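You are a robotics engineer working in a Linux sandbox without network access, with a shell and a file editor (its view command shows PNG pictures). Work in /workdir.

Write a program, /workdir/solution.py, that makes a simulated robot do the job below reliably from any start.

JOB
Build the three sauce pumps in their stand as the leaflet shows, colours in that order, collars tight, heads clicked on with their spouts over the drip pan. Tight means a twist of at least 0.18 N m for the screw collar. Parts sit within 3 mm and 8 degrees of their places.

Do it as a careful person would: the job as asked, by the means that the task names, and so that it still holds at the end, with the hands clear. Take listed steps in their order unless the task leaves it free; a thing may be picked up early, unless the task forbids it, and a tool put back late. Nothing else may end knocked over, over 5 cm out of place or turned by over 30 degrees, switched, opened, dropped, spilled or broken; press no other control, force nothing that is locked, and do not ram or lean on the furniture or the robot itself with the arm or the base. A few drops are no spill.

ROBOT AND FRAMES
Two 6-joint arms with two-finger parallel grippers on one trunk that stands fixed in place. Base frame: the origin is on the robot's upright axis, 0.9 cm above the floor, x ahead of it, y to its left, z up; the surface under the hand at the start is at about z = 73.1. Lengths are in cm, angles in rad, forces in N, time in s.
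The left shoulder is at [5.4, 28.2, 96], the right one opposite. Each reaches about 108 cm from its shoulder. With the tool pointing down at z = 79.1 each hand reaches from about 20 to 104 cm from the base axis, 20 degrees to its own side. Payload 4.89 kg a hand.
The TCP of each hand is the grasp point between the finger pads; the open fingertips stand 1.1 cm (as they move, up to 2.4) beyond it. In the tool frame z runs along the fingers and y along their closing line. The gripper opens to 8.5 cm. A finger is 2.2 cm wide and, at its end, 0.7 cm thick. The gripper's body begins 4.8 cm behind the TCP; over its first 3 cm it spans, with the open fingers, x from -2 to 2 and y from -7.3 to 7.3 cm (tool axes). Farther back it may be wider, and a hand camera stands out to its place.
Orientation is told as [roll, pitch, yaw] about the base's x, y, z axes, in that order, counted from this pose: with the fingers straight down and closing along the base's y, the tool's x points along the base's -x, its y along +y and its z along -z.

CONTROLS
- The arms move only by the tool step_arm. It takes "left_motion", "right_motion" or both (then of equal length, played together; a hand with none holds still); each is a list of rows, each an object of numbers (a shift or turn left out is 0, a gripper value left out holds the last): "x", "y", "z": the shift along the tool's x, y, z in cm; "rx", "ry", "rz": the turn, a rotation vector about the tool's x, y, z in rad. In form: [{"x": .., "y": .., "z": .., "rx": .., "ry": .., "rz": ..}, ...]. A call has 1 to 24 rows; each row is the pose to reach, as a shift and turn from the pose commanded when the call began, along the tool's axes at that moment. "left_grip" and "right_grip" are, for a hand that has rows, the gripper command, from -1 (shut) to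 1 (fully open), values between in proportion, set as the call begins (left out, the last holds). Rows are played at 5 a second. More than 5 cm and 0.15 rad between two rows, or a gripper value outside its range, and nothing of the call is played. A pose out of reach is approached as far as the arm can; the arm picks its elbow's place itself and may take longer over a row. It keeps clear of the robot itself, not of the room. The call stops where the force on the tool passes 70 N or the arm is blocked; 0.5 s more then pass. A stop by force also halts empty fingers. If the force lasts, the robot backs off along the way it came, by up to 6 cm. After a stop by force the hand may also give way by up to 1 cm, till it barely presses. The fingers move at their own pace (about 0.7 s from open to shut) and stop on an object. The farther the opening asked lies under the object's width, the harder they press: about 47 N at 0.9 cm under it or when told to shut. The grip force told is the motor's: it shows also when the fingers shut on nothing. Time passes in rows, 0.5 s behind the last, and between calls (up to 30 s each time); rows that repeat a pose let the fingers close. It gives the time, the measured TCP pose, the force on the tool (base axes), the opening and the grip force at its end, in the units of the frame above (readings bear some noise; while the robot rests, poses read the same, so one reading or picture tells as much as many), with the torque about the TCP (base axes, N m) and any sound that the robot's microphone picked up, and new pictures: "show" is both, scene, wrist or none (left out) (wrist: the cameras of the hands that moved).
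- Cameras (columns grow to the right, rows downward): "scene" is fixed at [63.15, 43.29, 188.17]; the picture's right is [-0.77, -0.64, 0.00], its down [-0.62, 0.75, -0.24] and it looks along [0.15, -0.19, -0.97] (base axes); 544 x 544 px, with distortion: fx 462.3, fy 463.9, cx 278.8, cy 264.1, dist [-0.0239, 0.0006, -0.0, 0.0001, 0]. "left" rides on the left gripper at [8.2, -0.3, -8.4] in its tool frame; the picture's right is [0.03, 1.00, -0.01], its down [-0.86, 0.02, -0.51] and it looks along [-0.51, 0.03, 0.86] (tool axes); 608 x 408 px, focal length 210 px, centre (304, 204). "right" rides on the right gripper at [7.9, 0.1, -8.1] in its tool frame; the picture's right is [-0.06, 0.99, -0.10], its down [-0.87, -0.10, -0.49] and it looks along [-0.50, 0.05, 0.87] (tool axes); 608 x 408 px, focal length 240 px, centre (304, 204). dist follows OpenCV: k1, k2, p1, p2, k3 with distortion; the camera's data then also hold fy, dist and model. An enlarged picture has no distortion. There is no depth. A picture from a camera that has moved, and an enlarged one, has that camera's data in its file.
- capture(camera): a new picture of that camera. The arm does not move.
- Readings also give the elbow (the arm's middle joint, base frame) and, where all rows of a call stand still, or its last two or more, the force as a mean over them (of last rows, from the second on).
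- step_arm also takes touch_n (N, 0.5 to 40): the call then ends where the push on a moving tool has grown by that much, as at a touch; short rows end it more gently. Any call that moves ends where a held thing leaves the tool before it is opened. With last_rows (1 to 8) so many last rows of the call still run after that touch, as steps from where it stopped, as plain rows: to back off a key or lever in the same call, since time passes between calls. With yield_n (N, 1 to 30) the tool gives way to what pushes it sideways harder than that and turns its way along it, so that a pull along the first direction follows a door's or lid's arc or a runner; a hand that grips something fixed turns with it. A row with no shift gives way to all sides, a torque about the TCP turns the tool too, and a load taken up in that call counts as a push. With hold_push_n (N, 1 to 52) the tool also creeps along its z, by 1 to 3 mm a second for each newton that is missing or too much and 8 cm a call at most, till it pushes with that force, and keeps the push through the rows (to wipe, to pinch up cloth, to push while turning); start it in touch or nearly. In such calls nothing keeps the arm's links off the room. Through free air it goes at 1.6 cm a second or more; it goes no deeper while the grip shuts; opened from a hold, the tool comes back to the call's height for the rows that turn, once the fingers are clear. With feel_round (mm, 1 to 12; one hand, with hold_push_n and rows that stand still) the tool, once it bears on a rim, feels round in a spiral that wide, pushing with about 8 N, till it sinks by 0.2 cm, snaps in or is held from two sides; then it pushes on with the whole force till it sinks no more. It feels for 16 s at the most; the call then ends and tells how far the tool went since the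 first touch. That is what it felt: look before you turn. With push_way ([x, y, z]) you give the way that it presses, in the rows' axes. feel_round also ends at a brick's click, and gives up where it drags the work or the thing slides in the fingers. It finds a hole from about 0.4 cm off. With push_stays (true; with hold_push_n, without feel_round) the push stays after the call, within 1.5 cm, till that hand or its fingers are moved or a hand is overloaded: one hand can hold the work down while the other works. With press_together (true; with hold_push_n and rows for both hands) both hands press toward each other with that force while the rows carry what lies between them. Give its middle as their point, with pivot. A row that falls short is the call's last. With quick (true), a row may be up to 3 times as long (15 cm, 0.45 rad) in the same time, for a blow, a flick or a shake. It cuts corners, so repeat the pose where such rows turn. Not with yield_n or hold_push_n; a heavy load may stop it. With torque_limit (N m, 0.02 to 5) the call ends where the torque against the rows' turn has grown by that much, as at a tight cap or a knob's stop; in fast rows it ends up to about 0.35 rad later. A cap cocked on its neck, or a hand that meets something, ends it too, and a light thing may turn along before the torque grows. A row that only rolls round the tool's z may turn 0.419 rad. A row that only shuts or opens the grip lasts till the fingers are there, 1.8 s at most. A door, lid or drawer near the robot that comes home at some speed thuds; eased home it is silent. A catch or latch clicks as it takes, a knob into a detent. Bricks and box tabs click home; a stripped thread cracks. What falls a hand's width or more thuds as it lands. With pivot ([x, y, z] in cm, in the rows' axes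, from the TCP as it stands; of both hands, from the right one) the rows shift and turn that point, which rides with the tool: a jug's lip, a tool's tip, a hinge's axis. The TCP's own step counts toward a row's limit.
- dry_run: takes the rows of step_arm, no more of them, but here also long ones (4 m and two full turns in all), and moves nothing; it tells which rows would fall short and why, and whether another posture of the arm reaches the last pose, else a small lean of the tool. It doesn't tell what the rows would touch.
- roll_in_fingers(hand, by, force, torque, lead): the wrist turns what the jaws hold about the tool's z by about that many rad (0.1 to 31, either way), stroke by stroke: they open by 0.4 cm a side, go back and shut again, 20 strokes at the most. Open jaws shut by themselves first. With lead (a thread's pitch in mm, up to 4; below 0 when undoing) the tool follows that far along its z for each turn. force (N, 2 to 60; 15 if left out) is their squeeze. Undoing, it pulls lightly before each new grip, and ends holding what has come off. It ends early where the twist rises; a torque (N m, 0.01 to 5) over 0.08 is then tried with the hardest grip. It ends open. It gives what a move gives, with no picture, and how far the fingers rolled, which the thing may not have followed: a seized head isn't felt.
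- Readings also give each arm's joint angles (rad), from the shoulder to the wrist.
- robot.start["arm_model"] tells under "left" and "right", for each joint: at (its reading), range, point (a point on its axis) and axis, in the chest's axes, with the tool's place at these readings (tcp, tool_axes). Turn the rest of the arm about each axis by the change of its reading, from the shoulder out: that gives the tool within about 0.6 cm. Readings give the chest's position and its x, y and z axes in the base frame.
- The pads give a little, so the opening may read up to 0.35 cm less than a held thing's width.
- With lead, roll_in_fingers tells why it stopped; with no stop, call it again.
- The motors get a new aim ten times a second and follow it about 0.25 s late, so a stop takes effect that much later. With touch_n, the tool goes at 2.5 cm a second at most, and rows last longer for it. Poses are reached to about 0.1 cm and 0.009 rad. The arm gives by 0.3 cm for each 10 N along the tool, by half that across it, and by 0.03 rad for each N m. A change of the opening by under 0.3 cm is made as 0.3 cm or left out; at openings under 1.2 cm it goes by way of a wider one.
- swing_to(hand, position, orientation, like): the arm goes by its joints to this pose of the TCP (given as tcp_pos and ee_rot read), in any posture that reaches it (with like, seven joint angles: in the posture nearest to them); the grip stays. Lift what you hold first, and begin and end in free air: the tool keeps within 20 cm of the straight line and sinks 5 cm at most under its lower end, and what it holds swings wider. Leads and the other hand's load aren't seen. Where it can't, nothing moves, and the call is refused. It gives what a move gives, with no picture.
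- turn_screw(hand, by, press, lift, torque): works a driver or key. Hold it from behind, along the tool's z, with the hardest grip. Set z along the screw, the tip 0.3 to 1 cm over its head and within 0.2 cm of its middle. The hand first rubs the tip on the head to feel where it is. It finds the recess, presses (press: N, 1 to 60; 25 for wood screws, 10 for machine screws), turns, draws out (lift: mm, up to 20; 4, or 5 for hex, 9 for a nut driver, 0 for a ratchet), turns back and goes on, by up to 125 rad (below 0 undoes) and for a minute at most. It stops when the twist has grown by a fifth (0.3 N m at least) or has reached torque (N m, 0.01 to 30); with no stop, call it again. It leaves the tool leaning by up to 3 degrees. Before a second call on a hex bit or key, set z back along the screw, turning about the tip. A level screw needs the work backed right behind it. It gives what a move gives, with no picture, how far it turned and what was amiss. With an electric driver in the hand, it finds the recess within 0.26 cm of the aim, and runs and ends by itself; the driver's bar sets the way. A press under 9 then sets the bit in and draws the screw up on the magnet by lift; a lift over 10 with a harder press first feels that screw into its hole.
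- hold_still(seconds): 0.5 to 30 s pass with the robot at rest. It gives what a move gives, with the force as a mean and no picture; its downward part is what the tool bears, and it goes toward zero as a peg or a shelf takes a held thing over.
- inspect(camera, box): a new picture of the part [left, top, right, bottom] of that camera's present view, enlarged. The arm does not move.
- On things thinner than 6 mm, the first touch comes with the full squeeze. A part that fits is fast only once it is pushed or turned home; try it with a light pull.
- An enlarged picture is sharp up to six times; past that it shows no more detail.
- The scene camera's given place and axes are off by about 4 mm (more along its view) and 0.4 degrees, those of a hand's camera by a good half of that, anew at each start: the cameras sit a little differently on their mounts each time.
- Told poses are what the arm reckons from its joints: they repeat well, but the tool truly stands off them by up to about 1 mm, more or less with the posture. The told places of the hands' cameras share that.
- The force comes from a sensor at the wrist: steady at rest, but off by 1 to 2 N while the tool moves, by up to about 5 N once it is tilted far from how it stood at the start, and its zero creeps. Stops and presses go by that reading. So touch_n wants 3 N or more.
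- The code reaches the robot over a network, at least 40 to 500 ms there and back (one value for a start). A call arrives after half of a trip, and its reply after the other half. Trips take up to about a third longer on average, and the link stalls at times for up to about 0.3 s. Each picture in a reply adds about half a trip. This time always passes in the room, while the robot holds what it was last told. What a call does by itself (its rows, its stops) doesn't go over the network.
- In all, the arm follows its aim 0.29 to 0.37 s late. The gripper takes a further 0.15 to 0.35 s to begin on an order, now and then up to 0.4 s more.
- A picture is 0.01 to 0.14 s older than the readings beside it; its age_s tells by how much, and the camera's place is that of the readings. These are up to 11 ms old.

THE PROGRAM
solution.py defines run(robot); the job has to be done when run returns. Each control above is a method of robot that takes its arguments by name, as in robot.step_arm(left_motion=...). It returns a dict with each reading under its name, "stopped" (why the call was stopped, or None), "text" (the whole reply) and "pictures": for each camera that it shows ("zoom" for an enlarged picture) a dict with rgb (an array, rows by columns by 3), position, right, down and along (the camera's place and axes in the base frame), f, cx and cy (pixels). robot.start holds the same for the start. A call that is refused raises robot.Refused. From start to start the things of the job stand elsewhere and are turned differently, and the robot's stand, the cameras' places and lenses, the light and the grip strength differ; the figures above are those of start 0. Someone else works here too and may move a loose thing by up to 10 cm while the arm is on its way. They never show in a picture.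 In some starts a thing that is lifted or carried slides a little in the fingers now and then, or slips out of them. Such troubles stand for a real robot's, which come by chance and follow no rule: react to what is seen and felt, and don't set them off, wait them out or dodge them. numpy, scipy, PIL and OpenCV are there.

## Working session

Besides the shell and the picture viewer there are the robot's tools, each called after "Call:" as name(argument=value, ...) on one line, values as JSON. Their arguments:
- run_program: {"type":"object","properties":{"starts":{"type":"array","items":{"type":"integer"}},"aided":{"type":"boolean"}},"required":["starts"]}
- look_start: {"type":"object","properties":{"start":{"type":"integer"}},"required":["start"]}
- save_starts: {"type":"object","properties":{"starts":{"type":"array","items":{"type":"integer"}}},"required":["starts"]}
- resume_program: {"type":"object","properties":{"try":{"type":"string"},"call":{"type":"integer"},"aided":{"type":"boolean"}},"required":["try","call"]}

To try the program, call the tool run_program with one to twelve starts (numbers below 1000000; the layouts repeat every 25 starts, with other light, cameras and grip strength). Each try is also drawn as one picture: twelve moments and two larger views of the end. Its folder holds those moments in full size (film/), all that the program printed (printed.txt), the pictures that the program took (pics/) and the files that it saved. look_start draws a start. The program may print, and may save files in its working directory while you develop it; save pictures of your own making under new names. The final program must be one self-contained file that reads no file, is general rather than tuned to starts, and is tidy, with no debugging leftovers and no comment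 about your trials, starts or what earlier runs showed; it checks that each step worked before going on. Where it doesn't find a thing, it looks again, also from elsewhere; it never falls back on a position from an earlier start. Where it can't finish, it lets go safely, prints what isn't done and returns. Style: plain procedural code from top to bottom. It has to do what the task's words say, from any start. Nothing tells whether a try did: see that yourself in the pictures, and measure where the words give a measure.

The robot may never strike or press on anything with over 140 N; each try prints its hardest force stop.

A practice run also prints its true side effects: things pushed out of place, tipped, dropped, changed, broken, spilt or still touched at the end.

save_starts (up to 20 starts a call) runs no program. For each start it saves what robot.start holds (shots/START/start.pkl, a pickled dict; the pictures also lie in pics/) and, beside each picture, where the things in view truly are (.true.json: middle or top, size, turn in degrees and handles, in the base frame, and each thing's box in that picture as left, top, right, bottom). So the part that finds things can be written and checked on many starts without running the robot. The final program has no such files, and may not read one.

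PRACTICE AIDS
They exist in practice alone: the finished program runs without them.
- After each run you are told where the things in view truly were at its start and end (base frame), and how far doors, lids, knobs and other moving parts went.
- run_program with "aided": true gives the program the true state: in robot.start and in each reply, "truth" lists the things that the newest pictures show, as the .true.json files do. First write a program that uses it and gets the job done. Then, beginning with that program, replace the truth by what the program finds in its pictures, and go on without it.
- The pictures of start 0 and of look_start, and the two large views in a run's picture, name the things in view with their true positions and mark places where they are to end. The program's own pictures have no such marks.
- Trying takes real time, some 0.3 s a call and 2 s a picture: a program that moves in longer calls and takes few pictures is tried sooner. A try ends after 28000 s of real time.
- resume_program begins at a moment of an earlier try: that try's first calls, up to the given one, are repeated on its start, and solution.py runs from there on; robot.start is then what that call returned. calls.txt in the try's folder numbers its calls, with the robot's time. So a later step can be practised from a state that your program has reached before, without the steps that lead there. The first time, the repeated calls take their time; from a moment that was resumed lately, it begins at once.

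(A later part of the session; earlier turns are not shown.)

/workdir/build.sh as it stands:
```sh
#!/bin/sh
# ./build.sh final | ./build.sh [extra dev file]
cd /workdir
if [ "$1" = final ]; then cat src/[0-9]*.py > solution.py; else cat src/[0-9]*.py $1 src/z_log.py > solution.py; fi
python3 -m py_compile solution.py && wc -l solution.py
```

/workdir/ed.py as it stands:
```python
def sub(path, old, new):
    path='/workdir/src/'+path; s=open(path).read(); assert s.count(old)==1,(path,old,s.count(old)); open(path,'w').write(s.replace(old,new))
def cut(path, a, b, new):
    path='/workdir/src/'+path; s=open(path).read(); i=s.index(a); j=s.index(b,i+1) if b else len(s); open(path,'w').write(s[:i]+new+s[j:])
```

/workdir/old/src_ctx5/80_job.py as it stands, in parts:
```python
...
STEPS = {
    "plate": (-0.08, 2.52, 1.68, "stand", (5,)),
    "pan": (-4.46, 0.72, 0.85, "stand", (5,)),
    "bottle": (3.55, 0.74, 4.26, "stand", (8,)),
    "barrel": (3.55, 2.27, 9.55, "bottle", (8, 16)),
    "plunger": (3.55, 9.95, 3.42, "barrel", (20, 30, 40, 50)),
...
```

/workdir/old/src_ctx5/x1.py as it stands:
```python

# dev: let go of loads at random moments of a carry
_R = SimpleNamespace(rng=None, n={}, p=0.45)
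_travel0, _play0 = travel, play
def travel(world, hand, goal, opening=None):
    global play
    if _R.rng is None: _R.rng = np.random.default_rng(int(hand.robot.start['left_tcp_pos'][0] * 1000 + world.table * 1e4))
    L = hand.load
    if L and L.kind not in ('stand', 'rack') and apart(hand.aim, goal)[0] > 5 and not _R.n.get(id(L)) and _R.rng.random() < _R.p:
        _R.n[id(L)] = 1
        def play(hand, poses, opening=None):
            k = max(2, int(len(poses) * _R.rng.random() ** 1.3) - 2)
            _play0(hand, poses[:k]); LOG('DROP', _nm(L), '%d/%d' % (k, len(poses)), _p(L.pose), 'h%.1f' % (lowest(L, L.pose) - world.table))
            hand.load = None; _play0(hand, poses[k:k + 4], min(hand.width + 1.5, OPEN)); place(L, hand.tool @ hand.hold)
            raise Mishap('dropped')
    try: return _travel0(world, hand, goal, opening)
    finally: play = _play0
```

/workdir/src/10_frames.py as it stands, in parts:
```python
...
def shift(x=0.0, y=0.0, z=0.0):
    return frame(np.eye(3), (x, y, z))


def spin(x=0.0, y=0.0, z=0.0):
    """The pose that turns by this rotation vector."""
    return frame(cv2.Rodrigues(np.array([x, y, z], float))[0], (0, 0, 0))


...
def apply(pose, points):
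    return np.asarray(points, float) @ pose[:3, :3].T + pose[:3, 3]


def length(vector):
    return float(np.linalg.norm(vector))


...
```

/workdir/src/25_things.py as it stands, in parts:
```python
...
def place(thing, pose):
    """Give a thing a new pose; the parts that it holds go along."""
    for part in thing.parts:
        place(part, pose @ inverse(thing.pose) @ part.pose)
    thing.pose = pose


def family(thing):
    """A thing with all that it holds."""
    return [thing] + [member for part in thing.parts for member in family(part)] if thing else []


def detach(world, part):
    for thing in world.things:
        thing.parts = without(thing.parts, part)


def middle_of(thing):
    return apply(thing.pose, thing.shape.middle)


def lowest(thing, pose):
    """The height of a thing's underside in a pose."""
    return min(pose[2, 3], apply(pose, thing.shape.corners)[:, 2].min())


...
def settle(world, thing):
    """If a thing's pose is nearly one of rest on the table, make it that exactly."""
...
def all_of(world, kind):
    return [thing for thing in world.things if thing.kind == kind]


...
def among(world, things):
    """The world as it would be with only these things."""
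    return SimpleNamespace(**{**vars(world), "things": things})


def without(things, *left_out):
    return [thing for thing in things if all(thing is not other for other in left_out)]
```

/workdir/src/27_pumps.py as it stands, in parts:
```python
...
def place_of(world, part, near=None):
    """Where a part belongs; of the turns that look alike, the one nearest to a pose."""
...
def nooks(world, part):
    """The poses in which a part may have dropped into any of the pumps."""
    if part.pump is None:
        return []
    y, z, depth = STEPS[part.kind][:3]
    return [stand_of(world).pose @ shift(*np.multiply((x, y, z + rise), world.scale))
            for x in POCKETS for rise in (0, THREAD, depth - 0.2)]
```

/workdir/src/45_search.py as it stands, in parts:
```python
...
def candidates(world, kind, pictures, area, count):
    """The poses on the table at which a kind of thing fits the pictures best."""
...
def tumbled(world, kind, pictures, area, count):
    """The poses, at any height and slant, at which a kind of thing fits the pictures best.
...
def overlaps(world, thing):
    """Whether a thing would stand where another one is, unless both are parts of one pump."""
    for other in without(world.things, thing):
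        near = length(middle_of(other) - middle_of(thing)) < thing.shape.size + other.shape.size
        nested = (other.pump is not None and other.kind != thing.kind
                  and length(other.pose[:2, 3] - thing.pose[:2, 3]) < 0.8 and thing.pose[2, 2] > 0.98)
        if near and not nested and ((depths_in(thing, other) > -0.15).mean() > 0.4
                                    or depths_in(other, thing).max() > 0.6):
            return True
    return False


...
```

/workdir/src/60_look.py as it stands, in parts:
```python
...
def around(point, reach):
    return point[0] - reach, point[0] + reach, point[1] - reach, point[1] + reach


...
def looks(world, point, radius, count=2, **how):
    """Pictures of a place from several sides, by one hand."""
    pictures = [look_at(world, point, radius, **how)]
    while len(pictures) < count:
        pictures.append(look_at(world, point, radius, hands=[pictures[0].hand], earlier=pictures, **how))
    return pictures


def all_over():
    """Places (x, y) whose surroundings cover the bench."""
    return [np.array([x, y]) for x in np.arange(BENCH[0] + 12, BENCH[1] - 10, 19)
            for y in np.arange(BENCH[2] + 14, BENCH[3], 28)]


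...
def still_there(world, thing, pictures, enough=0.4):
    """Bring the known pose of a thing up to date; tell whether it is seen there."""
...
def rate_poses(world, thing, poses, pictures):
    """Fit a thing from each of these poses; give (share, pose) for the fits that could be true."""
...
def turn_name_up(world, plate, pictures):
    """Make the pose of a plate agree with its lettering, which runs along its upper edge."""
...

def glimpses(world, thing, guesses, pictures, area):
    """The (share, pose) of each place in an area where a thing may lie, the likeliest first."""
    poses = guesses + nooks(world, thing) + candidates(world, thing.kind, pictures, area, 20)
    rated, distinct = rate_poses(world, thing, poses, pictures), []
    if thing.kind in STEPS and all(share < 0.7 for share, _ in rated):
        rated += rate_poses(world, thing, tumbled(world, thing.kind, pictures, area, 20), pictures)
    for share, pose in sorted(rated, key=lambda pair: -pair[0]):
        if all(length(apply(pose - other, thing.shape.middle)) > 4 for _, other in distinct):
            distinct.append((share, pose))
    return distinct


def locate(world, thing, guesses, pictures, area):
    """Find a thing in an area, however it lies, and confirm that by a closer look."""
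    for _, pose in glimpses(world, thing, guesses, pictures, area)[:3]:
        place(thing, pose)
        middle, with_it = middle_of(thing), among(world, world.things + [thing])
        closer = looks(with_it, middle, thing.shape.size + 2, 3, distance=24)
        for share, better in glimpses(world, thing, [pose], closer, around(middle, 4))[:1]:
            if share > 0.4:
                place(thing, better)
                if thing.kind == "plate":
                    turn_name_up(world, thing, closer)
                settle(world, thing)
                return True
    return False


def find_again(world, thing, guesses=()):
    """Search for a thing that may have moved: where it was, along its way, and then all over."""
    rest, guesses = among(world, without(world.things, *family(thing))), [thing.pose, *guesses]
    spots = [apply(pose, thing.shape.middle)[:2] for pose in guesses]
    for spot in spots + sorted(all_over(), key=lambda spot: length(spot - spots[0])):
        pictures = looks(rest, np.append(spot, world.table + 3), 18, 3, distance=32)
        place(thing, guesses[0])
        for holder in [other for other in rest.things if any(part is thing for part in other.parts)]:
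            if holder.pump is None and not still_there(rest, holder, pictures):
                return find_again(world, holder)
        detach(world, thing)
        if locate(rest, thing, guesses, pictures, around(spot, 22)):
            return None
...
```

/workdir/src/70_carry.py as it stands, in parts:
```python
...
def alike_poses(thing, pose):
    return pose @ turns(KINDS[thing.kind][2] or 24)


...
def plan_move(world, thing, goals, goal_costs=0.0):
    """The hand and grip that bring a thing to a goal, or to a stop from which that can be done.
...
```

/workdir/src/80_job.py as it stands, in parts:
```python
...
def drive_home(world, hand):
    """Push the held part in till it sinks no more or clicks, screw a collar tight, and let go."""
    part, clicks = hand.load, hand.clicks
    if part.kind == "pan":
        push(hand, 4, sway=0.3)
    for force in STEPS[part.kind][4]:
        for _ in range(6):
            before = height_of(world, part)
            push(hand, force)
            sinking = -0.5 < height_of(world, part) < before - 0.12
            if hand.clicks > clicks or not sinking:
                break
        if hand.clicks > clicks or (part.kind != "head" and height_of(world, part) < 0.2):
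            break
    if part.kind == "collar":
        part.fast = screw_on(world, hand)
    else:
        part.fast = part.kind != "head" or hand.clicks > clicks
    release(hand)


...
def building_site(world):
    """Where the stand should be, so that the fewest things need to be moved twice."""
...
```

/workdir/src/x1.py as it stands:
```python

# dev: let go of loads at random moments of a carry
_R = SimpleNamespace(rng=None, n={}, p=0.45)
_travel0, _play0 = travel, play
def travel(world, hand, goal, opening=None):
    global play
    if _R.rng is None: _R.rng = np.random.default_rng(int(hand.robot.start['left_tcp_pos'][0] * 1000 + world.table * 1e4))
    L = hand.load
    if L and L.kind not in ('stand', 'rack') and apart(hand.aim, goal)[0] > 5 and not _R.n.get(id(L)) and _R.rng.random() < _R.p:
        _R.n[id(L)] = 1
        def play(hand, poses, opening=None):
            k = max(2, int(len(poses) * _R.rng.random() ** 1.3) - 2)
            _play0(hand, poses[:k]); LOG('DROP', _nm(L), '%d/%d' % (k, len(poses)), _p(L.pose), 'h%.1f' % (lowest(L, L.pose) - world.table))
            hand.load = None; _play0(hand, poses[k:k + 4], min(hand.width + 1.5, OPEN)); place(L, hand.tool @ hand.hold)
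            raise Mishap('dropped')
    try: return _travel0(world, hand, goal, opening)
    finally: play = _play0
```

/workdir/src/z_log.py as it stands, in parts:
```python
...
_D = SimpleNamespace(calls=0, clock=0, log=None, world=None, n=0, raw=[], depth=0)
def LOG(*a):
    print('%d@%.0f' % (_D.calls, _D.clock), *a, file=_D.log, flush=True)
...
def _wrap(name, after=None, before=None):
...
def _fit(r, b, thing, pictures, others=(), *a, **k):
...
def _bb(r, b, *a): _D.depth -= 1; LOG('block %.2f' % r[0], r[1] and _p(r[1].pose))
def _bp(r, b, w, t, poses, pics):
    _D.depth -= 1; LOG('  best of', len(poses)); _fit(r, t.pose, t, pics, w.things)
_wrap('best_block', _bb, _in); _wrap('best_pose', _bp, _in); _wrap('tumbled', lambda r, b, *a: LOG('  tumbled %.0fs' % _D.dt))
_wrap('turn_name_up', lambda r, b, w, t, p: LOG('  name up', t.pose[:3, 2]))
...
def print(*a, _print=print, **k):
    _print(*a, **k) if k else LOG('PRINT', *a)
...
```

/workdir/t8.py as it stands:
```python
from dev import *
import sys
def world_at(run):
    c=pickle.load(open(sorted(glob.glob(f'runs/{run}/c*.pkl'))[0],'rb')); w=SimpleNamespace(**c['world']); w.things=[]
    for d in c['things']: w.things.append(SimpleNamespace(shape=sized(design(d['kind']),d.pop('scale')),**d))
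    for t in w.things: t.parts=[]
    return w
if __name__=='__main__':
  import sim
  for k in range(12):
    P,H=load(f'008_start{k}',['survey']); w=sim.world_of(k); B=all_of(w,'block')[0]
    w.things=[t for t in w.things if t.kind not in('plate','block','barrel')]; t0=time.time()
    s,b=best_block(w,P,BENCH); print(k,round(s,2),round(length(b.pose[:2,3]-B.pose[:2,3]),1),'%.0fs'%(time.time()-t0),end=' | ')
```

```bash
cd /workdir && python3 - <<'E'
from ed import *
cut('60_look.py','def glimpses(',None,'''def glimpses(world, thing, guesses, pictures, area):
    """The (share, pose) of each place in an area where a thing may lie, the likeliest first."""
    trial, rest = twin(thing), among(world, without(world.things, *family(thing)))
    scene = among(world, rest.things + family(trial))
    poses = guesses + nooks(world, thing) + candidates(rest, thing.kind, pictures, area, 20)
    rated, distinct = rate_poses(scene, trial, poses, pictures), []
    if thing.kind in STEPS and all(share < 0.7 for share, _ in rated):
        rated += rate_poses(scene, trial, tumbled(rest, thing.kind, pictures, area, 20), pictures)
    for share, pose in sorted(rated, key=lambda pair: -pair[0]):
        if all(length(apply(pose - other, thing.shape.middle)) > 4 for _, other in distinct):
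            distinct.append((share, pose))
    return distinct


def locate(world, thing, guesses, pictures, area):
    """Find a thing in an area, however it lies, and confirm that by a closer look."""
    for _, pose in glimpses(world, thing, guesses, pictures, area)[:3]:
        trial = twin(thing)
        place(trial, pose)
        closer = looks(among(world, without(world.things, thing) + family(trial)),
                       middle_of(trial), thing.shape.size + 2, 3, distance=24)
        for share, better in glimpses(world, thing, [pose], closer, around(middle_of(trial), 4)):
            if share > 0.4:
                place(thing, better)
                if thing.kind == "plate":
                    turn_name_up(world, thing, closer)
                settle(world, thing)
                return True
    return False


def find_again(world, thing, guesses=()):
    """Search for a thing that may have moved: where it was, along its way, and then all over."""
    guesses = [thing.pose, *guesses]
    spots = [apply(pose, thing.shape.middle)[:2] for pose in guesses]
    for spot in spots + sorted(all_over(), key=lambda spot: length(spot - spots[0])):
        pictures = looks(among(world, without(world.things, thing)),
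                         np.append(spot, world.table + 3), 18, 3, distance=32)
        for holder in world.things:
            if (holder.pump is None and any(part is thing for part in holder.parts)
                    and not still_there(world, holder, pictures)):
                return find_again(world, holder)
        detach(world, thing)
        if locate(world, thing, guesses, pictures, around(spot, 22)):
            return None
    raise RuntimeError(f"a {thing.kind} is lost")
''')
sub('45_search.py','for other in without(world.things, thing):\n        near','for other in without(world.things, *family(thing)):\n        near')
sub('25_things.py','''def detach(''','''def twin(thing):
    """A copy of a thing and its parts, to try poses with."""
    return SimpleNamespace(**{**vars(thing), "parts": [twin(part) for part in thing.parts]})


def detach(''')
sub('80_job.py','''    for force in STEPS[part.kind][4]:
''','''    for force in STEPS[part.kind][4][:1 if part.kind == "head" and part.fast else None]:
''')
sub('80_job.py','part.fast = part.kind != "head" or hand.clicks > clicks','part.fast = part.fast or part.kind != "head" or hand.clicks > clicks')
s=open('src/z_log.py').read()
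s=s.replace('''def _bp(r, b, w, t, poses, pics):
    _D.depth -= 1; LOG('  best of', len(poses)); _fit(r, t.pose, t, pics, w.things)''','''def _bp(r, b, w, t, poses, pics, area):
    _D.depth -= 1; LOG('  glimpses', ['%.2f' % s for s, _ in r]); u = twin(t); place(u, r[0][1] if r else t.pose); _fit(r[0][0] if r else 0, u.pose, u, pics, without(w.things, t))''').replace("_wrap('best_pose', _bp, _in)","_wrap('glimpses', _bp, _in)")
s=s.replace("; _wrap('tumbled', lambda r, b, *a: LOG('  tumbled %.0fs' % _D.dt))","")
open('src/z_log.py','w').write(s)
E
export OMP_NUM_THREADS=1; python3 t12.py 015_start27:438 015_start25:406; cat t2.py
```

```text
start27 438 plunger 0.46 [77.6 24.  75.6] t92 8s | was [77.68 23.86 75.58] t91 y140
start25 406 barrel 0.75 [75.3 19.9 75.3] t0 3s | was None
# offline survey on the saved pictures
import dev,sys
from dev import *
from t1 import calibrate,truth,err
for k in map(int,sys.argv[1:]):
    P,H=load(f'008_start{k}'); calibrate(P); S=[q for q in P if q.tag=='survey']; T=truth(k)+[t for q in P for t in q.raw['truth']]
    st=[t for t in T if 'stand' in t['name']][0]
    world=SimpleNamespace(table=74,scale=0.96,things=[],hands=[])
    dev.sweep=lambda *a:S
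    def fa(world,kind,count,pictures,area=BENCH):
        f,d=search(world,kind,pictures,count,area)
        if len(f)<count: print('   MISSING',kind,d if d is None else d.round(1),[t['centre'] for t in truth(k) if kind in t['name']])
        return f
    dev.find_all=fa; t0=time.time()
    try: survey(world)
    except Exception as e: print('ERR',repr(e))
    print(k,'%.0fs dz %.2f ds %.3f'%(time.time()-t0,world.table-st['foot_top_z'][0],world.scale-st['size'][0]/25),*['%s%s %.0f(%.1f)'%(t.kind[:3],(t.colour or ' ')[0].upper().strip(),100*match(world,t,S,play=FIXED,doubt=.05),err(t,T)) for t in world.things],flush=True)
    pickle.dump([world.table,world.scale,[(t.kind,t.pose,t.colour) for t in world.things]],open(f'tmp/world{k}.pkl','wb'))
    cv2.imwrite(f'tmp/s{k}.png',np.vstack([overlay(S[i],world.things,world.things,r=6)[a:b] for i,a,b in((2,100,330),(4,30,290))])[...,::-1])
```

```bash
cd /workdir && ./build.sh src/x1.py && OMP_NUM_THREADS=1 python3 sim.py 9 && python3 -m pyflakes solution.py 2>/dev/null | head
```

```text
2164 solution.py
9 0 87s [78. 18.] (panL0/0) (heaR0/0) (staL14/15) (barL6/7) (barL6/7) ROOM barrel [[100, 48], [110, 44]] free0/1351 (racL13/14*1.25) (barL36/37) (colR15/15) (racL14/14*1.25)
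```

Call:
run_program(starts=[50,51,52,53,54,55,56,57,58,9,10,11])

```text
start 50: the program ran to its end; ended at 3011 s after 955 calls; force stops 0; side effects: none; picture: runs/016_start50/film.png
truly, at the start (base frame, cm): pump stand middle [90.2, 24.9, 75.5], turned 123.0 degrees; pump bottle middle [73.8, 72.5, 78.5], turned 102.0 degrees; pump barrel middle [106.5, 48.8, 74.1], turned 92.0 degrees; pump plunger middle [94.0, 61.5, 77.2], turned 73.0 degrees; name plate middle [95.6, -13.0, 75.7], turned -76.0 degrees; pump bottle middle [72.3, 53.9, 78.5], turned 16.0 degrees; pump barrel middle [79.6, 59.5, 74.1], turned 140.0 degrees; pump plunger middle [91.9, 56.6, 77.2], turned 16.0 degrees; name plate middle [92.5, -14.5, 75.7], turned -75.0 degrees; pump bottle middle [71.8, 40.8, 78.5], turned -34.0 degrees; pump barrel middle [82.5, 45.8, 74.1], turned -178.0 degrees; pump plunger middle [89.8, 51.7, 77.2], turned 37.0 degrees; name plate middle [89.3, -15.4, 75.7], turned -75.0 degrees; drip pan middle [71.1, 23.9, 74.1], turned -93.0 degrees; screw collar middle [64.9, -1.9, 74.6], turned -111.0 degrees; pump head middle [91.1, 5.5, 74.4], turned 80.0 degrees
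truly, at the end (base frame, cm): pump stand middle [72.0, 20.0, 75.5], turned -89.0 degrees; pump bottle middle [75.4, 27.7, 79.2], turned 90.0 degrees; pump barrel middle [75.6, 12.3, 80.7], turned -152.0 degrees; pump plunger middle [75.7, 12.3, 86.3], turned 20.0 degrees; name plate middle [71.9, 27.7, 77.6], turned -89.0 degrees; pump bottle middle [75.5, 20.0, 79.2], turned -90.0 degrees; pump barrel middle [75.3, 27.7, 80.7], turned 88.0 degrees; pump plunger middle [75.5, 20.0, 86.3], turned 9.0 degrees; name plate middle [72.0, 19.9, 77.6], turned -88.0 degrees; pump bottle middle [75.7, 12.2, 79.2], turned 1.0 degrees; pump barrel middle [75.4, 20.0, 80.7], turned 15.0 degrees; pump plunger middle [86.7, 28.7, 79.6], turned -51.0 degrees; name plate middle [72.0, 12.3, 77.6], turned -89.0 degrees; drip pan middle [67.9, 20.0, 74.8], turned -89.0 degrees; screw collar middle [64.9, -1.9, 74.6], turned -111.0 degrees; pump head middle [91.1, 5.5, 74.4], turned 80.0 degrees

start 51: the program ran to its end; ended at 1484 s after 454 calls; force stops 0; side effects: sauce barrel on the floor; picture: runs/016_start51/film.png
truly, at the start (base frame, cm): pump stand middle [91.8, 26.1, 75.5], turned -90.0 degrees; pump bottle middle [88.6, 71.6, 78.5], turned -11.0 degrees; pump barrel middle [71.5, 77.1, 74.1], turned 67.0 degrees; pump plunger middle [83.0, 58.1, 77.2], turned 122.0 degrees; name plate middle [91.5, -8.4, 75.7], turned -107.0 degrees; pump bottle middle [63.2, 76.6, 78.5], turned 34.0 degrees; pump barrel middle [96.5, 51.1, 74.1], turned 18.0 degrees; pump plunger middle [80.1, 53.6, 77.2], turned -144.0 degrees; name plate middle [88.3, -7.3, 75.7], turned -107.0 degrees; pump bottle middle [77.4, 34.3, 78.5], turned -161.0 degrees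; pump barrel middle [66.8, 57.3, 74.1], turned 20.0 degrees; pump plunger middle [77.3, 49.0, 77.2], turned -170.0 degrees; name plate middle [85.3, -5.3, 75.7], turned -107.0 degrees; drip pan middle [63.7, 30.3, 74.1], turned 100.0 degrees; screw collar middle [70.0, -14.3, 74.6], turned -81.0 degrees; pump head middle [91.9, 4.2, 74.4], turned -121.0 degrees
truly, at the end (base frame, cm): pump stand middle [83.8, 25.9, 75.5], turned -90.0 degrees; pump bottle middle [87.4, 33.8, 79.3], turned -90.0 degrees; pump barrel middle [87.3, 33.9, 80.7], turned -143.0 degrees; pump plunger middle [83.0, 58.1, 77.2], turned 122.0 degrees; name plate middle [83.8, 33.8, 77.7], turned -90.0 degrees; pump bottle middle [87.4, 25.9, 79.3], turned 0.0 degrees; pump barrel middle [87.4, 18.2, 80.7], turned 98.0 degrees; pump plunger middle [80.1, 53.6, 77.2], turned -144.0 degrees; name plate middle [83.8, 26.0, 77.7], turned -89.0 degrees; pump bottle middle [87.4, 18.1, 79.3], turned -180.0 degrees; pump barrel middle [45.6, 33.9, 0.1], turned -145.0 degrees; pump plunger middle [77.3, 49.0, 77.2], turned -170.0 degrees; name plate middle [83.8, 18.2, 77.7], turned -90.0 degrees; drip pan middle [79.6, 25.9, 74.8], turned 90.0 degrees; screw collar middle [70.0, -14.3, 74.6], turned -81.0 degrees; pump head middle [91.9, 4.2, 74.4], turned -121.0 degrees

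start 52: the program did not end by itself; ended at 184 s after 60 calls; force stops 0; side effects: none; picture: runs/016_start52/film.png
truly, at the start (base frame, cm): pump stand middle [92.6, 22.1, 77.3], turned -94.0 degrees; pump bottle middle [81.0, 54.6, 80.2], turned -84.0 degrees; pump barrel middle [98.7, 59.2, 75.8], turned -107.0 degrees; pump plunger middle [89.0, 49.6, 78.9], turned -81.0 degrees; name plate middle [97.7, -26.0, 77.5], turned -119.0 degrees; pump bottle middle [108.0, 38.9, 80.2], turned 127.0 degrees; pump barrel middle [71.1, 47.8, 75.8], turned 89.0 degrees; pump plunger middle [88.6, 44.4, 78.9], turned -17.0 degrees; name plate middle [94.8, -24.3, 77.5], turned -119.0 degrees; pump bottle middle [66.3, 37.2, 80.2], turned 175.0 degrees; pump barrel middle [78.3, 39.5, 75.8], turned -93.0 degrees; pump plunger middle [88.2, 39.2, 78.9], turned -123.0 degrees; name plate middle [91.9, -22.7, 77.5], turned -119.0 degrees; drip pan middle [71.3, 19.9, 75.9], turned 91.0 degrees; screw collar middle [73.6, -20.9, 76.4], turned -36.0 degrees; pump head middle [65.9, -7.4, 76.2], turned 172.0 degrees
truly, at the end (base frame, cm): pump stand middle [92.6, 22.1, 77.3], turned -94.0 degrees; pump bottle middle [81.0, 54.6, 80.2], turned -84.0 degrees; pump barrel middle [98.7, 59.2, 75.8], turned -107.0 degrees; pump plunger middle [89.0, 49.6, 78.9], turned -81.0 degrees; name plate middle [97.7, -26.0, 77.5], turned -119.0 degrees; pump bottle middle [108.0, 38.9, 80.2], turned 127.0 degrees; pump barrel middle [71.1, 47.8, 75.8], turned 89.0 degrees; pump plunger middle [88.6, 44.4, 78.9], turned -17.0 degrees; name plate middle [94.8, -24.3, 77.5], turned -119.0 degrees; pump bottle middle [66.3, 37.2, 80.2], turned 175.0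 degrees; pump barrel middle [78.3, 39.5, 75.8], turned -93.0 degrees; pump plunger middle [88.2, 39.2, 78.9], turned -123.0 degrees; name plate middle [91.9, -22.7, 77.5], turned -119.0 degrees; drip pan middle [71.3, 19.9, 75.9], turned 91.0 degrees; screw collar middle [73.6, -20.9, 76.4], turned -36.0 degrees; pump head middle [65.9, -7.4, 76.2], turned 172.0 degrees

start 53: the program ran to its end; ended at 3581 s after 1147 calls; force stops 0; side effects: none; picture: runs/016_start53/film.png
truly, at the start (base frame, cm): pump stand middle [85.9, 15.2, 77.3], turned 168.0 degrees; pump bottle middle [69.3, 54.3, 80.2], turned 157.0 degrees; pump barrel middle [78.0, 37.2, 75.9], turned 83.0 degrees; pump plunger middle [89.7, 52.5, 79.0], turned -119.0 degrees; name plate middle [86.1, -18.2, 77.5], turned -95.0 degrees; pump bottle middle [79.4, 44.9, 80.2], turned -39.0 degrees; pump barrel middle [92.1, 31.0, 75.9], turned 158.0 degrees; pump plunger middle [90.0, 47.3, 79.0], turned -101.0 degrees; name plate middle [82.8, -17.9, 77.5], turned -95.0 degrees; pump bottle middle [68.2, 46.9, 80.2], turned -14.0 degrees; pump barrel middle [102.3, 27.0, 75.9], turned -86.0 degrees; pump plunger middle [90.2, 42.2, 79.0], turned 67.0 degrees; name plate middle [89.4, -18.5, 77.5], turned -95.0 degrees; drip pan middle [69.3, 18.5, 75.9], turned -96.0 degrees; screw collar middle [62.5, 12.2, 76.4], turned -131.0 degrees; pump head middle [85.8, -0.8, 76.2], turned 19.0 degrees
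truly, at the end (base frame, cm): pump stand middle [78.0, 18.1, 77.3], turned -90.0 degrees; pump bottle middle [81.4, 25.6, 81.0], turned 180.0 degrees; pump barrel middle [81.5, 25.6, 82.4], turned 103.0 degrees; pump plunger middle [81.4, 10.6, 87.8], turned -145.0 degrees; name plate middle [78.0, 25.7, 79.4], turned -90.0 degrees; pump bottle middle [81.4, 18.1, 81.0], turned -89.0 degrees; pump plunger middle [81.4, 18.1, 87.8], turned 94.0 degrees; name plate middle [77.9, 18.2, 79.4], turned 90.0 degrees; pump bottle middle [81.3, 10.6, 81.0], turned -90.0 degrees; pump barrel middle [81.3, 10.6, 82.4], turned 144.0 degrees; name plate middle [77.8, 10.7, 79.4], turned -90.0 degrees; drip pan middle [73.8, 18.2, 76.7], turned 89.0 degrees; screw collar middle [81.4, 18.1, 86.5], turned -1.0 degrees; pump head middle [78.6, 25.7, 91.5], turned -91.0 degrees; screw collar middle [81.4, 25.6, 86.5], turned -170.0 degrees; pump head middle [78.4, 18.1, 91.5], turned -90.0 degrees

start 54: the program ran to its end; ended at 2585 s after 835 calls; force stops 0; side effects: none; picture: runs/016_start54/film.png
truly, at the start (base frame, cm): pump stand middle [83.1, 28.3, 76.0], turned 105.0 degrees; pump bottle middle [69.3, 71.6, 78.8], turned -87.0 degrees; pump barrel middle [60.7, 57.8, 74.5], turned -19.0 degrees; pump plunger middle [82.5, 58.6, 77.6], turned 175.0 degrees; name plate middle [88.5, -14.0, 76.1], turned -67.0 degrees; pump bottle middle [61.0, 39.6, 78.8], turned -90.0 degrees; pump barrel middle [71.0, 59.2, 74.5], turned 173.0 degrees; pump plunger middle [83.9, 53.6, 77.6], turned -12.0 degrees; name plate middle [91.1, -11.8, 76.1], turned -68.0 degrees; pump bottle middle [69.2, 45.8, 78.8], turned 38.0 degrees; pump barrel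 middle [74.7, 56.0, 74.5], turned 11.0 degrees; pump plunger middle [85.3, 48.6, 77.6], turned -148.0 degrees; name plate middle [85.4, -15.2, 76.1], turned -67.0 degrees; drip pan middle [66.6, 24.4, 74.5], turned -83.0 degrees; screw collar middle [84.9, 3.3, 75.1], turned -158.0 degrees; pump head middle [74.0, -15.1, 74.9], turned 125.0 degrees
truly, at the end (base frame, cm): pump stand middle [82.1, 18.1, 76.0], turned -90.0 degrees; pump bottle middle [85.5, 25.7, 79.6], turned -90.0 degrees; pump plunger middle [85.6, 10.6, 86.5], turned 74.0 degrees; name plate middle [82.0, 25.7, 78.0], turned -89.0 degrees; pump bottle middle [85.5, 18.2, 79.6], turned -1.0 degrees; pump plunger middle [85.5, 18.2, 86.5], turned 32.0 degrees; name plate middle [82.0, 18.1, 78.0], turned -89.0 degrees; pump bottle middle [85.5, 10.6, 79.6], turned 1.0 degrees; pump plunger middle [85.5, 25.7, 86.5], turned -169.0 degrees; name plate middle [82.1, 10.6, 78.0], turned -90.0 degrees; drip pan middle [77.9, 18.1, 75.3], turned -90.0 degrees; screw collar middle [85.5, 10.6, 85.2], turned -140.0 degrees; pump head middle [82.6, 25.6, 90.2], turned -89.0 degrees; screw collar middle [85.5, 18.2, 85.2], turned 92.0 degrees; pump head middle [82.5, 18.2, 90.1], turned -90.0 degrees; screw collar middle [85.5, 25.7, 85.2], turned 73.0 degrees

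start 55: the program ran to its end; ended at 2172 s after 608 calls; force stops 0; side effects: none; picture: runs/016_start55/film.png
truly, at the start (base frame, cm): pump stand middle [93.8, 25.8, 76.2], turned 94.0 degrees; pump bottle middle [72.8, 45.3, 79.1], turned 34.0 degrees; pump barrel middle [80.6, 63.9, 74.7], turned 160.0 degrees; pump plunger middle [91.4, 62.3, 77.9], turned 4.0 degrees; name plate middle [88.0, -15.0, 76.4], turned -126.0 degrees; pump bottle middle [96.4, 75.7, 79.1], turned 178.0 degrees; pump barrel middle [93.7, 45.4, 74.7], turned -85.0 degrees; pump plunger middle [91.0, 56.9, 77.9], turned -24.0 degrees; name plate middle [90.7, -17.0, 76.4], turned -126.0 degrees; pump bottle middle [82.8, 53.0, 79.1], turned -163.0 degrees; pump barrel middle [79.5, 78.6, 74.7], turned 73.0 degrees; pump plunger middle [90.5, 51.6, 77.9], turned 38.0 degrees; name plate middle [85.2, -13.0, 76.4], turned -126.0 degrees; drip pan middle [77.8, 25.6, 74.7], turned -85.0 degrees; screw collar middle [70.3, -15.0, 75.2], turned -75.0 degrees; pump head middle [68.3, 18.0, 75.0], turned -164.0 degrees
truly, at the end (base frame, cm): pump stand middle [93.8, 25.8, 76.2], turned 94.0 degrees; pump bottle middle [72.8, 45.3, 79.1], turned 34.0 degrees; pump barrel middle [80.6, 63.9, 74.7], turned 160.0 degrees; pump plunger middle [91.4, 62.3, 77.9], turned 4.0 degrees; name plate middle [88.0, -15.0, 76.4], turned -126.0 degrees; pump bottle middle [96.4, 75.7, 79.1], turned 178.0 degrees; pump barrel middle [93.7, 45.4, 74.7], turned -85.0 degrees; pump plunger middle [91.0, 56.9, 77.9], turned -24.0 degrees; name plate middle [90.7, -17.0, 76.4], turned -126.0 degrees; pump bottle middle [82.8, 53.0, 79.1], turned -163.0 degrees; pump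 barrel middle [79.5, 78.6, 74.7], turned 73.0 degrees; pump plunger middle [90.5, 51.6, 77.9], turned 38.0 degrees; name plate middle [85.2, -13.0, 76.4], turned -126.0 degrees; drip pan middle [80.2, 12.3, 75.6], turned -58.0 degrees; screw collar middle [70.3, -15.0, 75.2], turned -75.0 degrees; pump head middle [68.3, 18.0, 75.0], turned -164.0 degrees

start 56: the program ran to its end; ended at 2605 s after 823 calls; force stops 0; side effects: none; picture: runs/016_start56/film.png
truly, at the start (base frame, cm): pump stand middle [83.6, 22.8, 76.5], turned 53.0 degrees; pump bottle middle [66.3, 49.9, 79.4], turned -110.0 degrees; pump barrel middle [94.9, 51.7, 75.1], turned 97.0 degrees; pump plunger middle [79.8, 58.8, 78.1], turned -89.0 degrees; name plate middle [73.9, -2.3, 76.7], turned -92.0 degrees; pump bottle middle [73.8, 70.3, 79.4], turned -174.0 degrees; pump barrel middle [85.1, 71.1, 75.1], turned 170.0 degrees; pump plunger middle [79.9, 53.5, 78.1], turned -28.0 degrees; name plate middle [77.2, -2.9, 76.7], turned -92.0 degrees; pump bottle middle [67.1, 42.1, 79.4], turned -3.0 degrees; pump barrel middle [89.9, 40.4, 75.1], turned 93.0 degrees; pump plunger middle [80.0, 48.3, 78.1], turned 151.0 degrees; name plate middle [70.6, -2.1, 76.7], turned -92.0 degrees; drip pan middle [66.2, 13.9, 75.1], turned -95.0 degrees; screw collar middle [93.7, 3.3, 75.6], turned -59.0 degrees; pump head middle [102.7, -10.5, 75.4], turned 173.0 degrees
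truly, at the end (base frame, cm): pump stand middle [84.0, 24.0, 76.5], turned -90.0 degrees; pump bottle middle [87.5, 31.6, 80.1], turned -92.0 degrees; pump plunger middle [87.4, 16.5, 87.0], turned -101.0 degrees; name plate middle [84.0, 31.6, 78.6], turned -90.0 degrees; pump bottle middle [87.5, 24.0, 80.1], turned -180.0 degrees; name plate middle [84.0, 24.0, 78.6], turned -90.0 degrees; pump bottle middle [87.4, 16.4, 80.1], turned 1.0 degrees; pump plunger middle [87.6, 31.6, 87.0], turned 148.0 degrees; name plate middle [84.0, 16.4, 78.6], turned -91.0 degrees; drip pan middle [79.9, 24.0, 75.8], turned 89.0 degrees; screw collar middle [87.4, 16.4, 85.7], turned -12.0 degrees; pump head middle [84.7, 31.6, 90.7], turned -90.0 degrees; screw collar middle [87.5, 31.6, 85.7], turned 133.0 degrees; pump head middle [84.5, 24.0, 90.7], turned -91.0 degrees; screw collar middle [87.5, 24.0, 85.7], turned 150.0 degrees; pump head middle [84.4, 16.4, 90.7], turned -87.0 degrees

start 57: the program ran to its end; ended at 2777 s after 914 calls; force stops 0; side effects: none; picture: runs/016_start57/film.png
truly, at the start (base frame, cm): pump stand middle [86.7, 22.9, 77.4], turned 15.0 degrees; pump bottle middle [72.7, 56.2, 80.4], turned -124.0 degrees; pump barrel middle [96.8, 53.9, 76.1], turned -49.0 degrees; pump plunger middle [87.3, 58.3, 79.1], turned -80.0 degrees; name plate middle [95.4, -12.5, 77.6], turned -80.0 degrees; pump bottle middle [87.3, 71.2, 80.4], turned 4.0 degrees; pump barrel middle [90.6, 63.7, 75.9], turned -111.0 degrees; pump plunger middle [86.9, 52.9, 79.1], turned 165.0 degrees; name plate middle [91.9, -13.1, 77.6], turned -80.0 degrees; pump bottle middle [83.6, 36.9, 80.4], turned -66.0 degrees; pump barrel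 middle [106.1, 47.2, 75.9], turned 60.0 degrees; pump plunger middle [86.5, 47.4, 79.1], turned 23.0 degrees; name plate middle [88.5, -13.7, 77.6], turned -80.0 degrees; drip pan middle [66.5, 17.0, 75.9], turned -93.0 degrees; screw collar middle [65.2, -8.7, 76.4], turned 68.0 degrees; pump head middle [75.6, -10.7, 76.2], turned -78.0 degrees
truly, at the end (base frame, cm): pump stand middle [80.1, 12.0, 77.4], turned -90.0 degrees; pump bottle middle [83.7, 19.9, 81.2], turned 88.0 degrees; pump plunger middle [83.7, 4.1, 88.4], turned -114.0 degrees; name plate middle [80.0, 19.9, 79.5], turned -90.0 degrees; pump bottle middle [83.7, 12.0, 81.2], turned 0.0 degrees; pump plunger middle [83.7, 12.0, 88.4], turned -4.0 degrees; name plate middle [80.0, 12.0, 79.5], turned -90.0 degrees; pump bottle middle [83.7, 4.1, 81.2], turned -91.0 degrees; pump plunger middle [83.7, 19.9, 88.4], turned 25.0 degrees; name plate middle [80.0, 4.1, 79.5], turned -90.0 degrees; drip pan middle [75.7, 12.0, 76.7], turned -89.0 degrees; screw collar middle [83.7, 19.9, 87.0], turned -178.0 degrees; pump head middle [80.7, 19.9, 92.3], turned -90.0 degrees; screw collar middle [83.7, 12.0, 87.0], turned 147.0 degrees; pump head middle [80.6, 12.0, 92.3], turned -90.0 degrees; screw collar middle [83.7, 4.1, 87.0], turned 36.0 degrees

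start 58: the program ran to its end; ended at 4059 s after 1238 calls; force stops 0; side effects: none; picture: runs/016_start58/film.png
truly, at the start (base frame, cm): pump stand middle [87.9, 16.5, 76.9], turned -94.0 degrees; pump bottle middle [66.4, 42.3, 79.7], turned -100.0 degrees; pump barrel middle [75.4, 40.1, 75.5], turned -12.0 degrees; pump plunger middle [90.2, 50.6, 78.5], turned 141.0 degrees; name plate middle [91.7, -18.5, 77.1], turned -104.0 degrees; pump bottle middle [69.8, 53.5, 79.7], turned -109.0 degrees; pump barrel middle [84.0, 56.1, 75.5], turned -119.0 degrees; pump plunger middle [87.5, 46.2, 78.5], turned -161.0 degrees; name plate middle [95.0, -18.8, 77.1], turned -104.0 degrees; pump bottle middle [64.2, -4.9, 79.7], turned -87.0 degrees; pump barrel middle [61.9, 49.4, 75.5], turned 101.0 degrees; pump plunger middle [84.8, 41.9, 78.5], turned -130.0 degrees; name plate middle [88.7, -17.2, 77.1], turned -104.0 degrees; drip pan middle [69.1, 15.5, 75.5], turned -65.0 degrees; screw collar middle [77.9, -7.9, 76.0], turned 133.0 degrees; pump head middle [81.9, -3.1, 75.8], turned 82.0 degrees
truly, at the end (base frame, cm): pump stand middle [71.9, 15.9, 76.9], turned -90.0 degrees; pump bottle middle [66.4, 42.3, 79.7], turned -100.0 degrees; pump barrel middle [75.4, 40.1, 75.5], turned -12.0 degrees; pump plunger middle [90.2, 50.6, 78.5], turned 141.0 degrees; name plate middle [71.8, 23.4, 78.9], turned -90.0 degrees; pump bottle middle [69.8, 53.5, 79.7], turned -109.0 degrees; pump barrel middle [84.0, 56.1, 75.5], turned -119.0 degrees; pump plunger middle [87.5, 46.2, 78.5], turned -161.0 degrees; name plate middle [71.9, 16.0, 78.9], turned -90.0 degrees; pump bottle middle [64.2, -4.9, 79.7], turned -88.0 degrees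; pump barrel middle [61.9, 49.4, 75.5], turned 101.0 degrees; pump plunger middle [84.8, 41.9, 78.5], turned -130.0 degrees; name plate middle [71.8, 8.5, 78.9], turned 90.0 degrees; drip pan middle [72.9, -12.5, 76.3], turned -170.0 degrees; screw collar middle [77.2, -6.8, 76.0], turned 135.0 degrees; pump head middle [81.9, -3.1, 75.8], turned 82.0 degrees

start 9: the program ran to its end; ended at 1662 s after 427 calls; force stops 0; side effects: none; picture: runs/016_start9/film.png
truly, at the start (base frame, cm): pump stand middle [89.7, 17.7, 77.0], turned -77.0 degrees; pump bottle middle [76.5, 59.9, 79.8], turned 126.0 degrees; pump barrel middle [107.1, 52.9, 75.8], turned 88.0 degrees; pump plunger middle [95.6, 53.8, 78.6], turned 66.0 degrees; name plate middle [91.4, -20.1, 77.1], turned -103.0 degrees; pump bottle middle [100.1, 34.4, 79.8], turned 176.0 degrees; pump barrel middle [74.3, 68.3, 75.5], turned 102.0 degrees; pump plunger middle [94.5, 48.8, 78.6], turned -47.0 degrees; name plate middle [88.0, -20.0, 77.1], turned -104.0 degrees; pump bottle middle [98.0, 65.3, 79.8], turned -92.0 degrees; pump barrel middle [88.1, 36.6, 75.5], turned 100.0 degrees; pump plunger middle [93.5, 43.7, 78.6], turned 116.0 degrees; name plate middle [94.4, -21.6, 77.1], turned -104.0 degrees; drip pan middle [73.4, 30.3, 75.5], turned -86.0 degrees; screw collar middle [85.3, 0.9, 76.1], turned -169.0 degrees; pump head middle [74.2, -17.4, 75.9], turned -68.0 degrees
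truly, at the end (base frame, cm): pump stand middle [78.0, 18.0, 77.0], turned -90.0 degrees; pump bottle middle [76.5, 59.9, 79.8], turned 126.0 degrees; pump barrel middle [107.1, 52.9, 75.8], turned 88.0 degrees; pump plunger middle [95.6, 53.8, 78.6], turned 66.0 degrees; name plate middle [77.9, 25.5, 79.0], turned -90.0 degrees; pump bottle middle [100.1, 34.4, 79.8], turned 176.0 degrees; pump barrel middle [74.3, 68.3, 75.5], turned 102.0 degrees; pump plunger middle [94.5, 48.8, 78.6], turned -47.0 degrees; name plate middle [74.5, 17.3, 75.9], turned 178.0 degrees; pump bottle middle [98.0, 65.3, 79.8], turned -92.0 degrees; pump barrel middle [88.1, 36.6, 75.5], turned 100.0 degrees; pump plunger middle [93.5, 43.7, 78.6], turned 116.0 degrees; name plate middle [77.9, 10.6, 79.0], turned 90.0 degrees; drip pan middle [82.0, 48.1, 75.5], turned -120.0 degrees; screw collar middle [85.3, 0.9, 76.1], turned -169.0 degrees; pump head middle [74.2, -17.4, 75.9], turned -68.0 degrees

start 10: the program ran to its end; ended at 3306 s after 1007 calls; force stops 1, the hardest at 70 N; side effects: none; picture: runs/016_start10/film.png
truly, at the start (base frame, cm): pump stand middle [88.9, 6.1, 76.3], turned 176.0 degrees; pump bottle middle [76.6, 38.1, 79.2], turned 67.0 degrees; pump barrel middle [70.4, 52.4, 74.9], turned -24.0 degrees; pump plunger middle [86.0, 48.0, 78.0], turned 136.0 degrees; name plate middle [92.6, -17.9, 76.5], turned -95.0 degrees; pump bottle middle [66.2, 38.6, 79.2], turned 163.0 degrees; pump barrel middle [98.7, 25.8, 74.9], turned -121.0 degrees; pump plunger middle [87.0, 42.8, 78.0], turned 122.0 degrees; name plate middle [89.3, -17.9, 76.5], turned -93.0 degrees; pump bottle middle [101.3, 49.1, 79.2], turned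 69.0 degrees; pump barrel middle [81.4, 60.9, 74.9], turned -8.0 degrees; pump plunger middle [88.0, 37.6, 78.0], turned 82.0 degrees; name plate middle [96.0, -18.3, 76.5], turned -93.0 degrees; drip pan middle [69.7, 18.2, 74.9], turned 88.0 degrees; screw collar middle [67.2, -8.3, 75.4], turned -55.0 degrees; pump head middle [77.1, -12.0, 75.2], turned -168.0 degrees
truly, at the end (base frame, cm): pump stand middle [78.0, 13.9, 76.3], turned -90.0 degrees; pump bottle middle [76.6, 38.1, 79.2], turned 67.0 degrees; pump barrel middle [70.4, 52.4, 74.9], turned -24.0 degrees; pump plunger middle [86.0, 48.0, 78.0], turned 136.0 degrees; name plate middle [77.9, 21.6, 78.4], turned -90.0 degrees; pump bottle middle [66.2, 38.6, 79.2], turned 163.0 degrees; pump barrel middle [98.7, 25.8, 74.9], turned -121.0 degrees; pump plunger middle [87.0, 42.8, 78.0], turned 122.0 degrees; name plate middle [82.2, -14.2, 74.0], turned -180.0 degrees; pump bottle middle [101.3, 49.1, 79.2], turned 69.0 degrees; pump barrel middle [81.4, 60.9, 74.9], turned -8.0 degrees; pump plunger middle [88.0, 37.6, 78.0], turned 82.0 degrees; name plate middle [77.9, 6.2, 78.4], turned 90.0 degrees; drip pan middle [80.0, 30.0, 74.9], turned 179.0 degrees; screw collar middle [67.2, -8.3, 75.4], turned -55.0 degrees; pump head middle [77.1, -12.1, 75.2], turned -169.0 degrees

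start 11: the program ran to its end; ended at 2662 s after 708 calls; force stops 0; side effects: none; picture: runs/016_start11/film.png
truly, at the start (base frame, cm): pump stand middle [85.3, 5.6, 76.1], turned 47.0 degrees; pump bottle middle [69.0, 64.9, 79.1], turned 96.0 degrees; pump barrel middle [109.6, 41.6, 74.7], turned -26.0 degrees; pump plunger middle [85.6, 46.1, 77.8], turned -127.0 degrees; name plate middle [92.5, -25.4, 76.3], turned -97.0 degrees; pump bottle middle [64.8, 50.6, 79.1], turned -149.0 degrees; pump barrel middle [78.4, 26.0, 74.7], turned -139.0 degrees; pump plunger middle [84.9, 40.9, 77.8], turned 143.0 degrees; name plate middle [95.9, -25.9, 76.3], turned -97.0 degrees; pump bottle middle [66.8, 32.7, 79.1], turned -127.0 degrees; pump barrel middle [77.2, 57.5, 74.7], turned 68.0 degrees; pump plunger middle [84.2, 35.7, 77.8], turned 145.0 degrees; name plate middle [89.2, -24.8, 76.3], turned -98.0 degrees; drip pan middle [65.3, 15.1, 74.7], turned 86.0 degrees; screw collar middle [80.5, -16.1, 75.2], turned -15.0 degrees; pump head middle [87.9, -37.4, 75.0], turned -55.0 degrees
truly, at the end (base frame, cm): pump stand middle [80.0, 3.9, 76.1], turned -90.0 degrees; pump bottle middle [83.5, 11.6, 79.8], turned 91.0 degrees; pump plunger middle [83.6, -3.8, 86.8], turned -172.0 degrees; name plate middle [80.0, 11.7, 78.2], turned -90.0 degrees; pump bottle middle [83.5, 3.9, 79.8], turned -178.0 degrees; pump plunger middle [83.5, 3.9, 86.8], turned 125.0 degrees; name plate middle [80.0, 3.9, 78.2], turned -90.0 degrees; pump bottle middle [83.5, -3.8, 79.8], turned -92.0 degrees; pump plunger middle [83.5, 11.7, 86.8], turned 149.0 degrees; name plate middle [80.0, -3.7, 78.2], turned -90.0 degrees; drip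 pan middle [75.9, 3.9, 75.5], turned 90.0 degrees; screw collar middle [83.5, -3.8, 85.5], turned -154.0 degrees; pump head middle [80.5, 11.6, 90.6], turned -90.0 degrees; screw collar middle [83.5, 11.6, 85.5], turned 123.0 degrees; pump head middle [80.6, 3.9, 90.6], turned -90.0 degrees; screw collar middle [83.5, 3.9, 85.5], turned 58.0 degrees
```

```bash
cd /workdir && cat > sm.py <<'E'
import sys,glob,re
for d in sorted(glob.glob(f'runs/{sys.argv[1]}_start*')):
    out=[];n=0
    for l in open(d+'/log.txt'):
        c=l.split('@')[0]
        if 'DROP' in l: n+=1; last=c+'D'+l.split()[2]
        elif 'PRINT dropped' in l: pass
        elif 'PRINT' in l or 'CRASH' in l:
            t=re.sub(r'^\S+ (PRINT )?(the |a )?|; trying again|\n','',l).replace('is not where it was seen','unseen').replace('fingers met something on their way to the','met').replace('fingers did not get the','missed').replace(' out of the fingers','').replace('is askew in the fingers','askew')
            t=t[:28] if t.startswith('Not') else t[:230]
            if out and out[-1][1]==t: out[-1][2]+=1
            else: out.append([c,t,1])
    print(d[9:],f'({n} drops)',' | '.join(f'{c} {t}'+(f' x{k}' if k>1 else '') for c,t,k in out[:14]))
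E
python3 sm.py 016; tail -3 runs/016_start52/log.txt | cut -c1-200; tail -5 runs/016_start52/printed.txt
```

```text
start10 (2 drops) 165 missed plate x8 | 339 plate unseen x3 | 393 plate could not be put in | 440 plate slipped | 487 plate is not home | 518 plate unseen x12 | 743 plate could not be put in | 749 plate is not home | 781 plate unseen x12 | 1006 plate could not be put in | 1007 Not done: the step with the 
start11 (5 drops) 291 missed barrel x2 | 648 head is not home | 708 The three pumps are built.
start50 (5 drops) 187 pan slipped | 580 plunger is lost | 617 plunger is not home | 771 plunger is lost | 777 plunger is not home | 954 plunger is lost | 955 Not done: the step with the 
start51 (4 drops) 361 barrel can't be reached | 382 barrel is not home | 418 barrel can't be reached | 424 barrel is not home | 453 barrel can't be reached | 454 Not done: the step with the 
start52 (0 drops) 
start53 (11 drops) 133 plate unseen x2 | 173 plate slipped | 205 plate unseen | 227 missed plate | 348 pan slipped | 369 missed pan | 507 barrel slipped x2 | 891 head unseen | 992 head slipped | 1079 head unseen | 1147 The three pumps are built.
start54 (11 drops) 66 missed collar | 736 head unseen | 835 The three pumps are built.
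start55 (1 drops) 88 pan unseen x2 | 269 pan is lost | 274 pan unseen | 440 pan is lost | 445 pan unseen | 606 pan is lost | 608 Not done: setting up the sta
start56 (8 drops) 191 missed pan | 687 head slipped | 721 head unseen | 823 The three pumps are built.
start57 (12 drops) 447 barrel unseen | 629 collar unseen | 778 head unseen | 914 The three pumps are built.
start58 (2 drops) 126 missed pan | 145 pan unseen | 167 missed pan | 186 pan unseen x2 | 234 missed pan | 252 pan unseen x4 | 331 missed pan | 348 pan could not be moved | 459 pan unseen x12 | 685 pan could not be put in | 691 pan is not home | 738 pan unseen x7 | 874 missed pan | 893 pan unseen x4
start9 (4 drops) 111 head slipped | 155 stand unseen | 231 plate can't be reached x2 | 301 plate is not home | 425 plate can't be reached | 427 Not done: the step with the 
59@183   fit leaflet 0.80 d [ 0.12 -0.01 -0.01] 0.2deg [105.33   2.09  74.98] t0 y-91
59@183 order ['red', 'brown', 'yellow']
60@184 == checkpoint stand
```

```bash
cd /workdir && ls runs/016_start52 | grep -v "^o"; cat runs/016_start52/printed.txt; tail -2 runs/016_start52/calls.txt; free -m | head -2; cat > t14.py <<'E'
from t8 import *
import resource
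w=world_at('016_start52'); w.hands=[SimpleNamespace(name=n,side=s,load=None,opening=8.5) for n,s in (('left',1),('right',-1))]
m=lambda:resource.getrusage(0).ru_maxrss//1024
print(m()); t0=time.time(); print(building_site(w)[:3,3],time.time()-t0,m())
t=all_of(w,'head')[0]; p=shift(72,32)@spin(z=.3)@spin(x=3.05)@shift(*-t.shape.middle); t.pose=shift(z=w.table-lowest(t,p))@p; t.pump=1
pl=plan_move(w,t,alike_poses(t,place_of(w,t))); print(time.time()-t0,m())
E
OMP_NUM_THREADS=1 python3 t14.py
```

```text
c060.pkl
calls.txt
film
film.png
log.txt
pics
printed.txt
solution.py
59 182.8 s inspect
60 184.2 s step_arm
               total        used        free      shared  buff/cache   available
Mem:            3984         332        3615          13         265        3652
110
[70.         18.         74.99097554] 7.872233629226685 542Traceback (most recent call last):
  File "/workdir/t14.py", line 7, in <module>
    pl=plan_move(w,t,alike_poses(t,place_of(w,t))); print(time.time()-t0,m())
                                   ~~~~~~~~^^^^^
  File "/workdir/src/27_pumps.py", line 31, in place_of
    if holder_of(world, part).kind != "stand":
       ~~~~~~~~~^^^^^^^^^^^^^
  File "/workdir/src/27_pumps.py", line 23, in holder_of
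    return next(thing for thing in all_of(world, STEPS[part.kind][3])
                if thing.kind == "stand" or thing.pump == part.pump)
StopIteration
```

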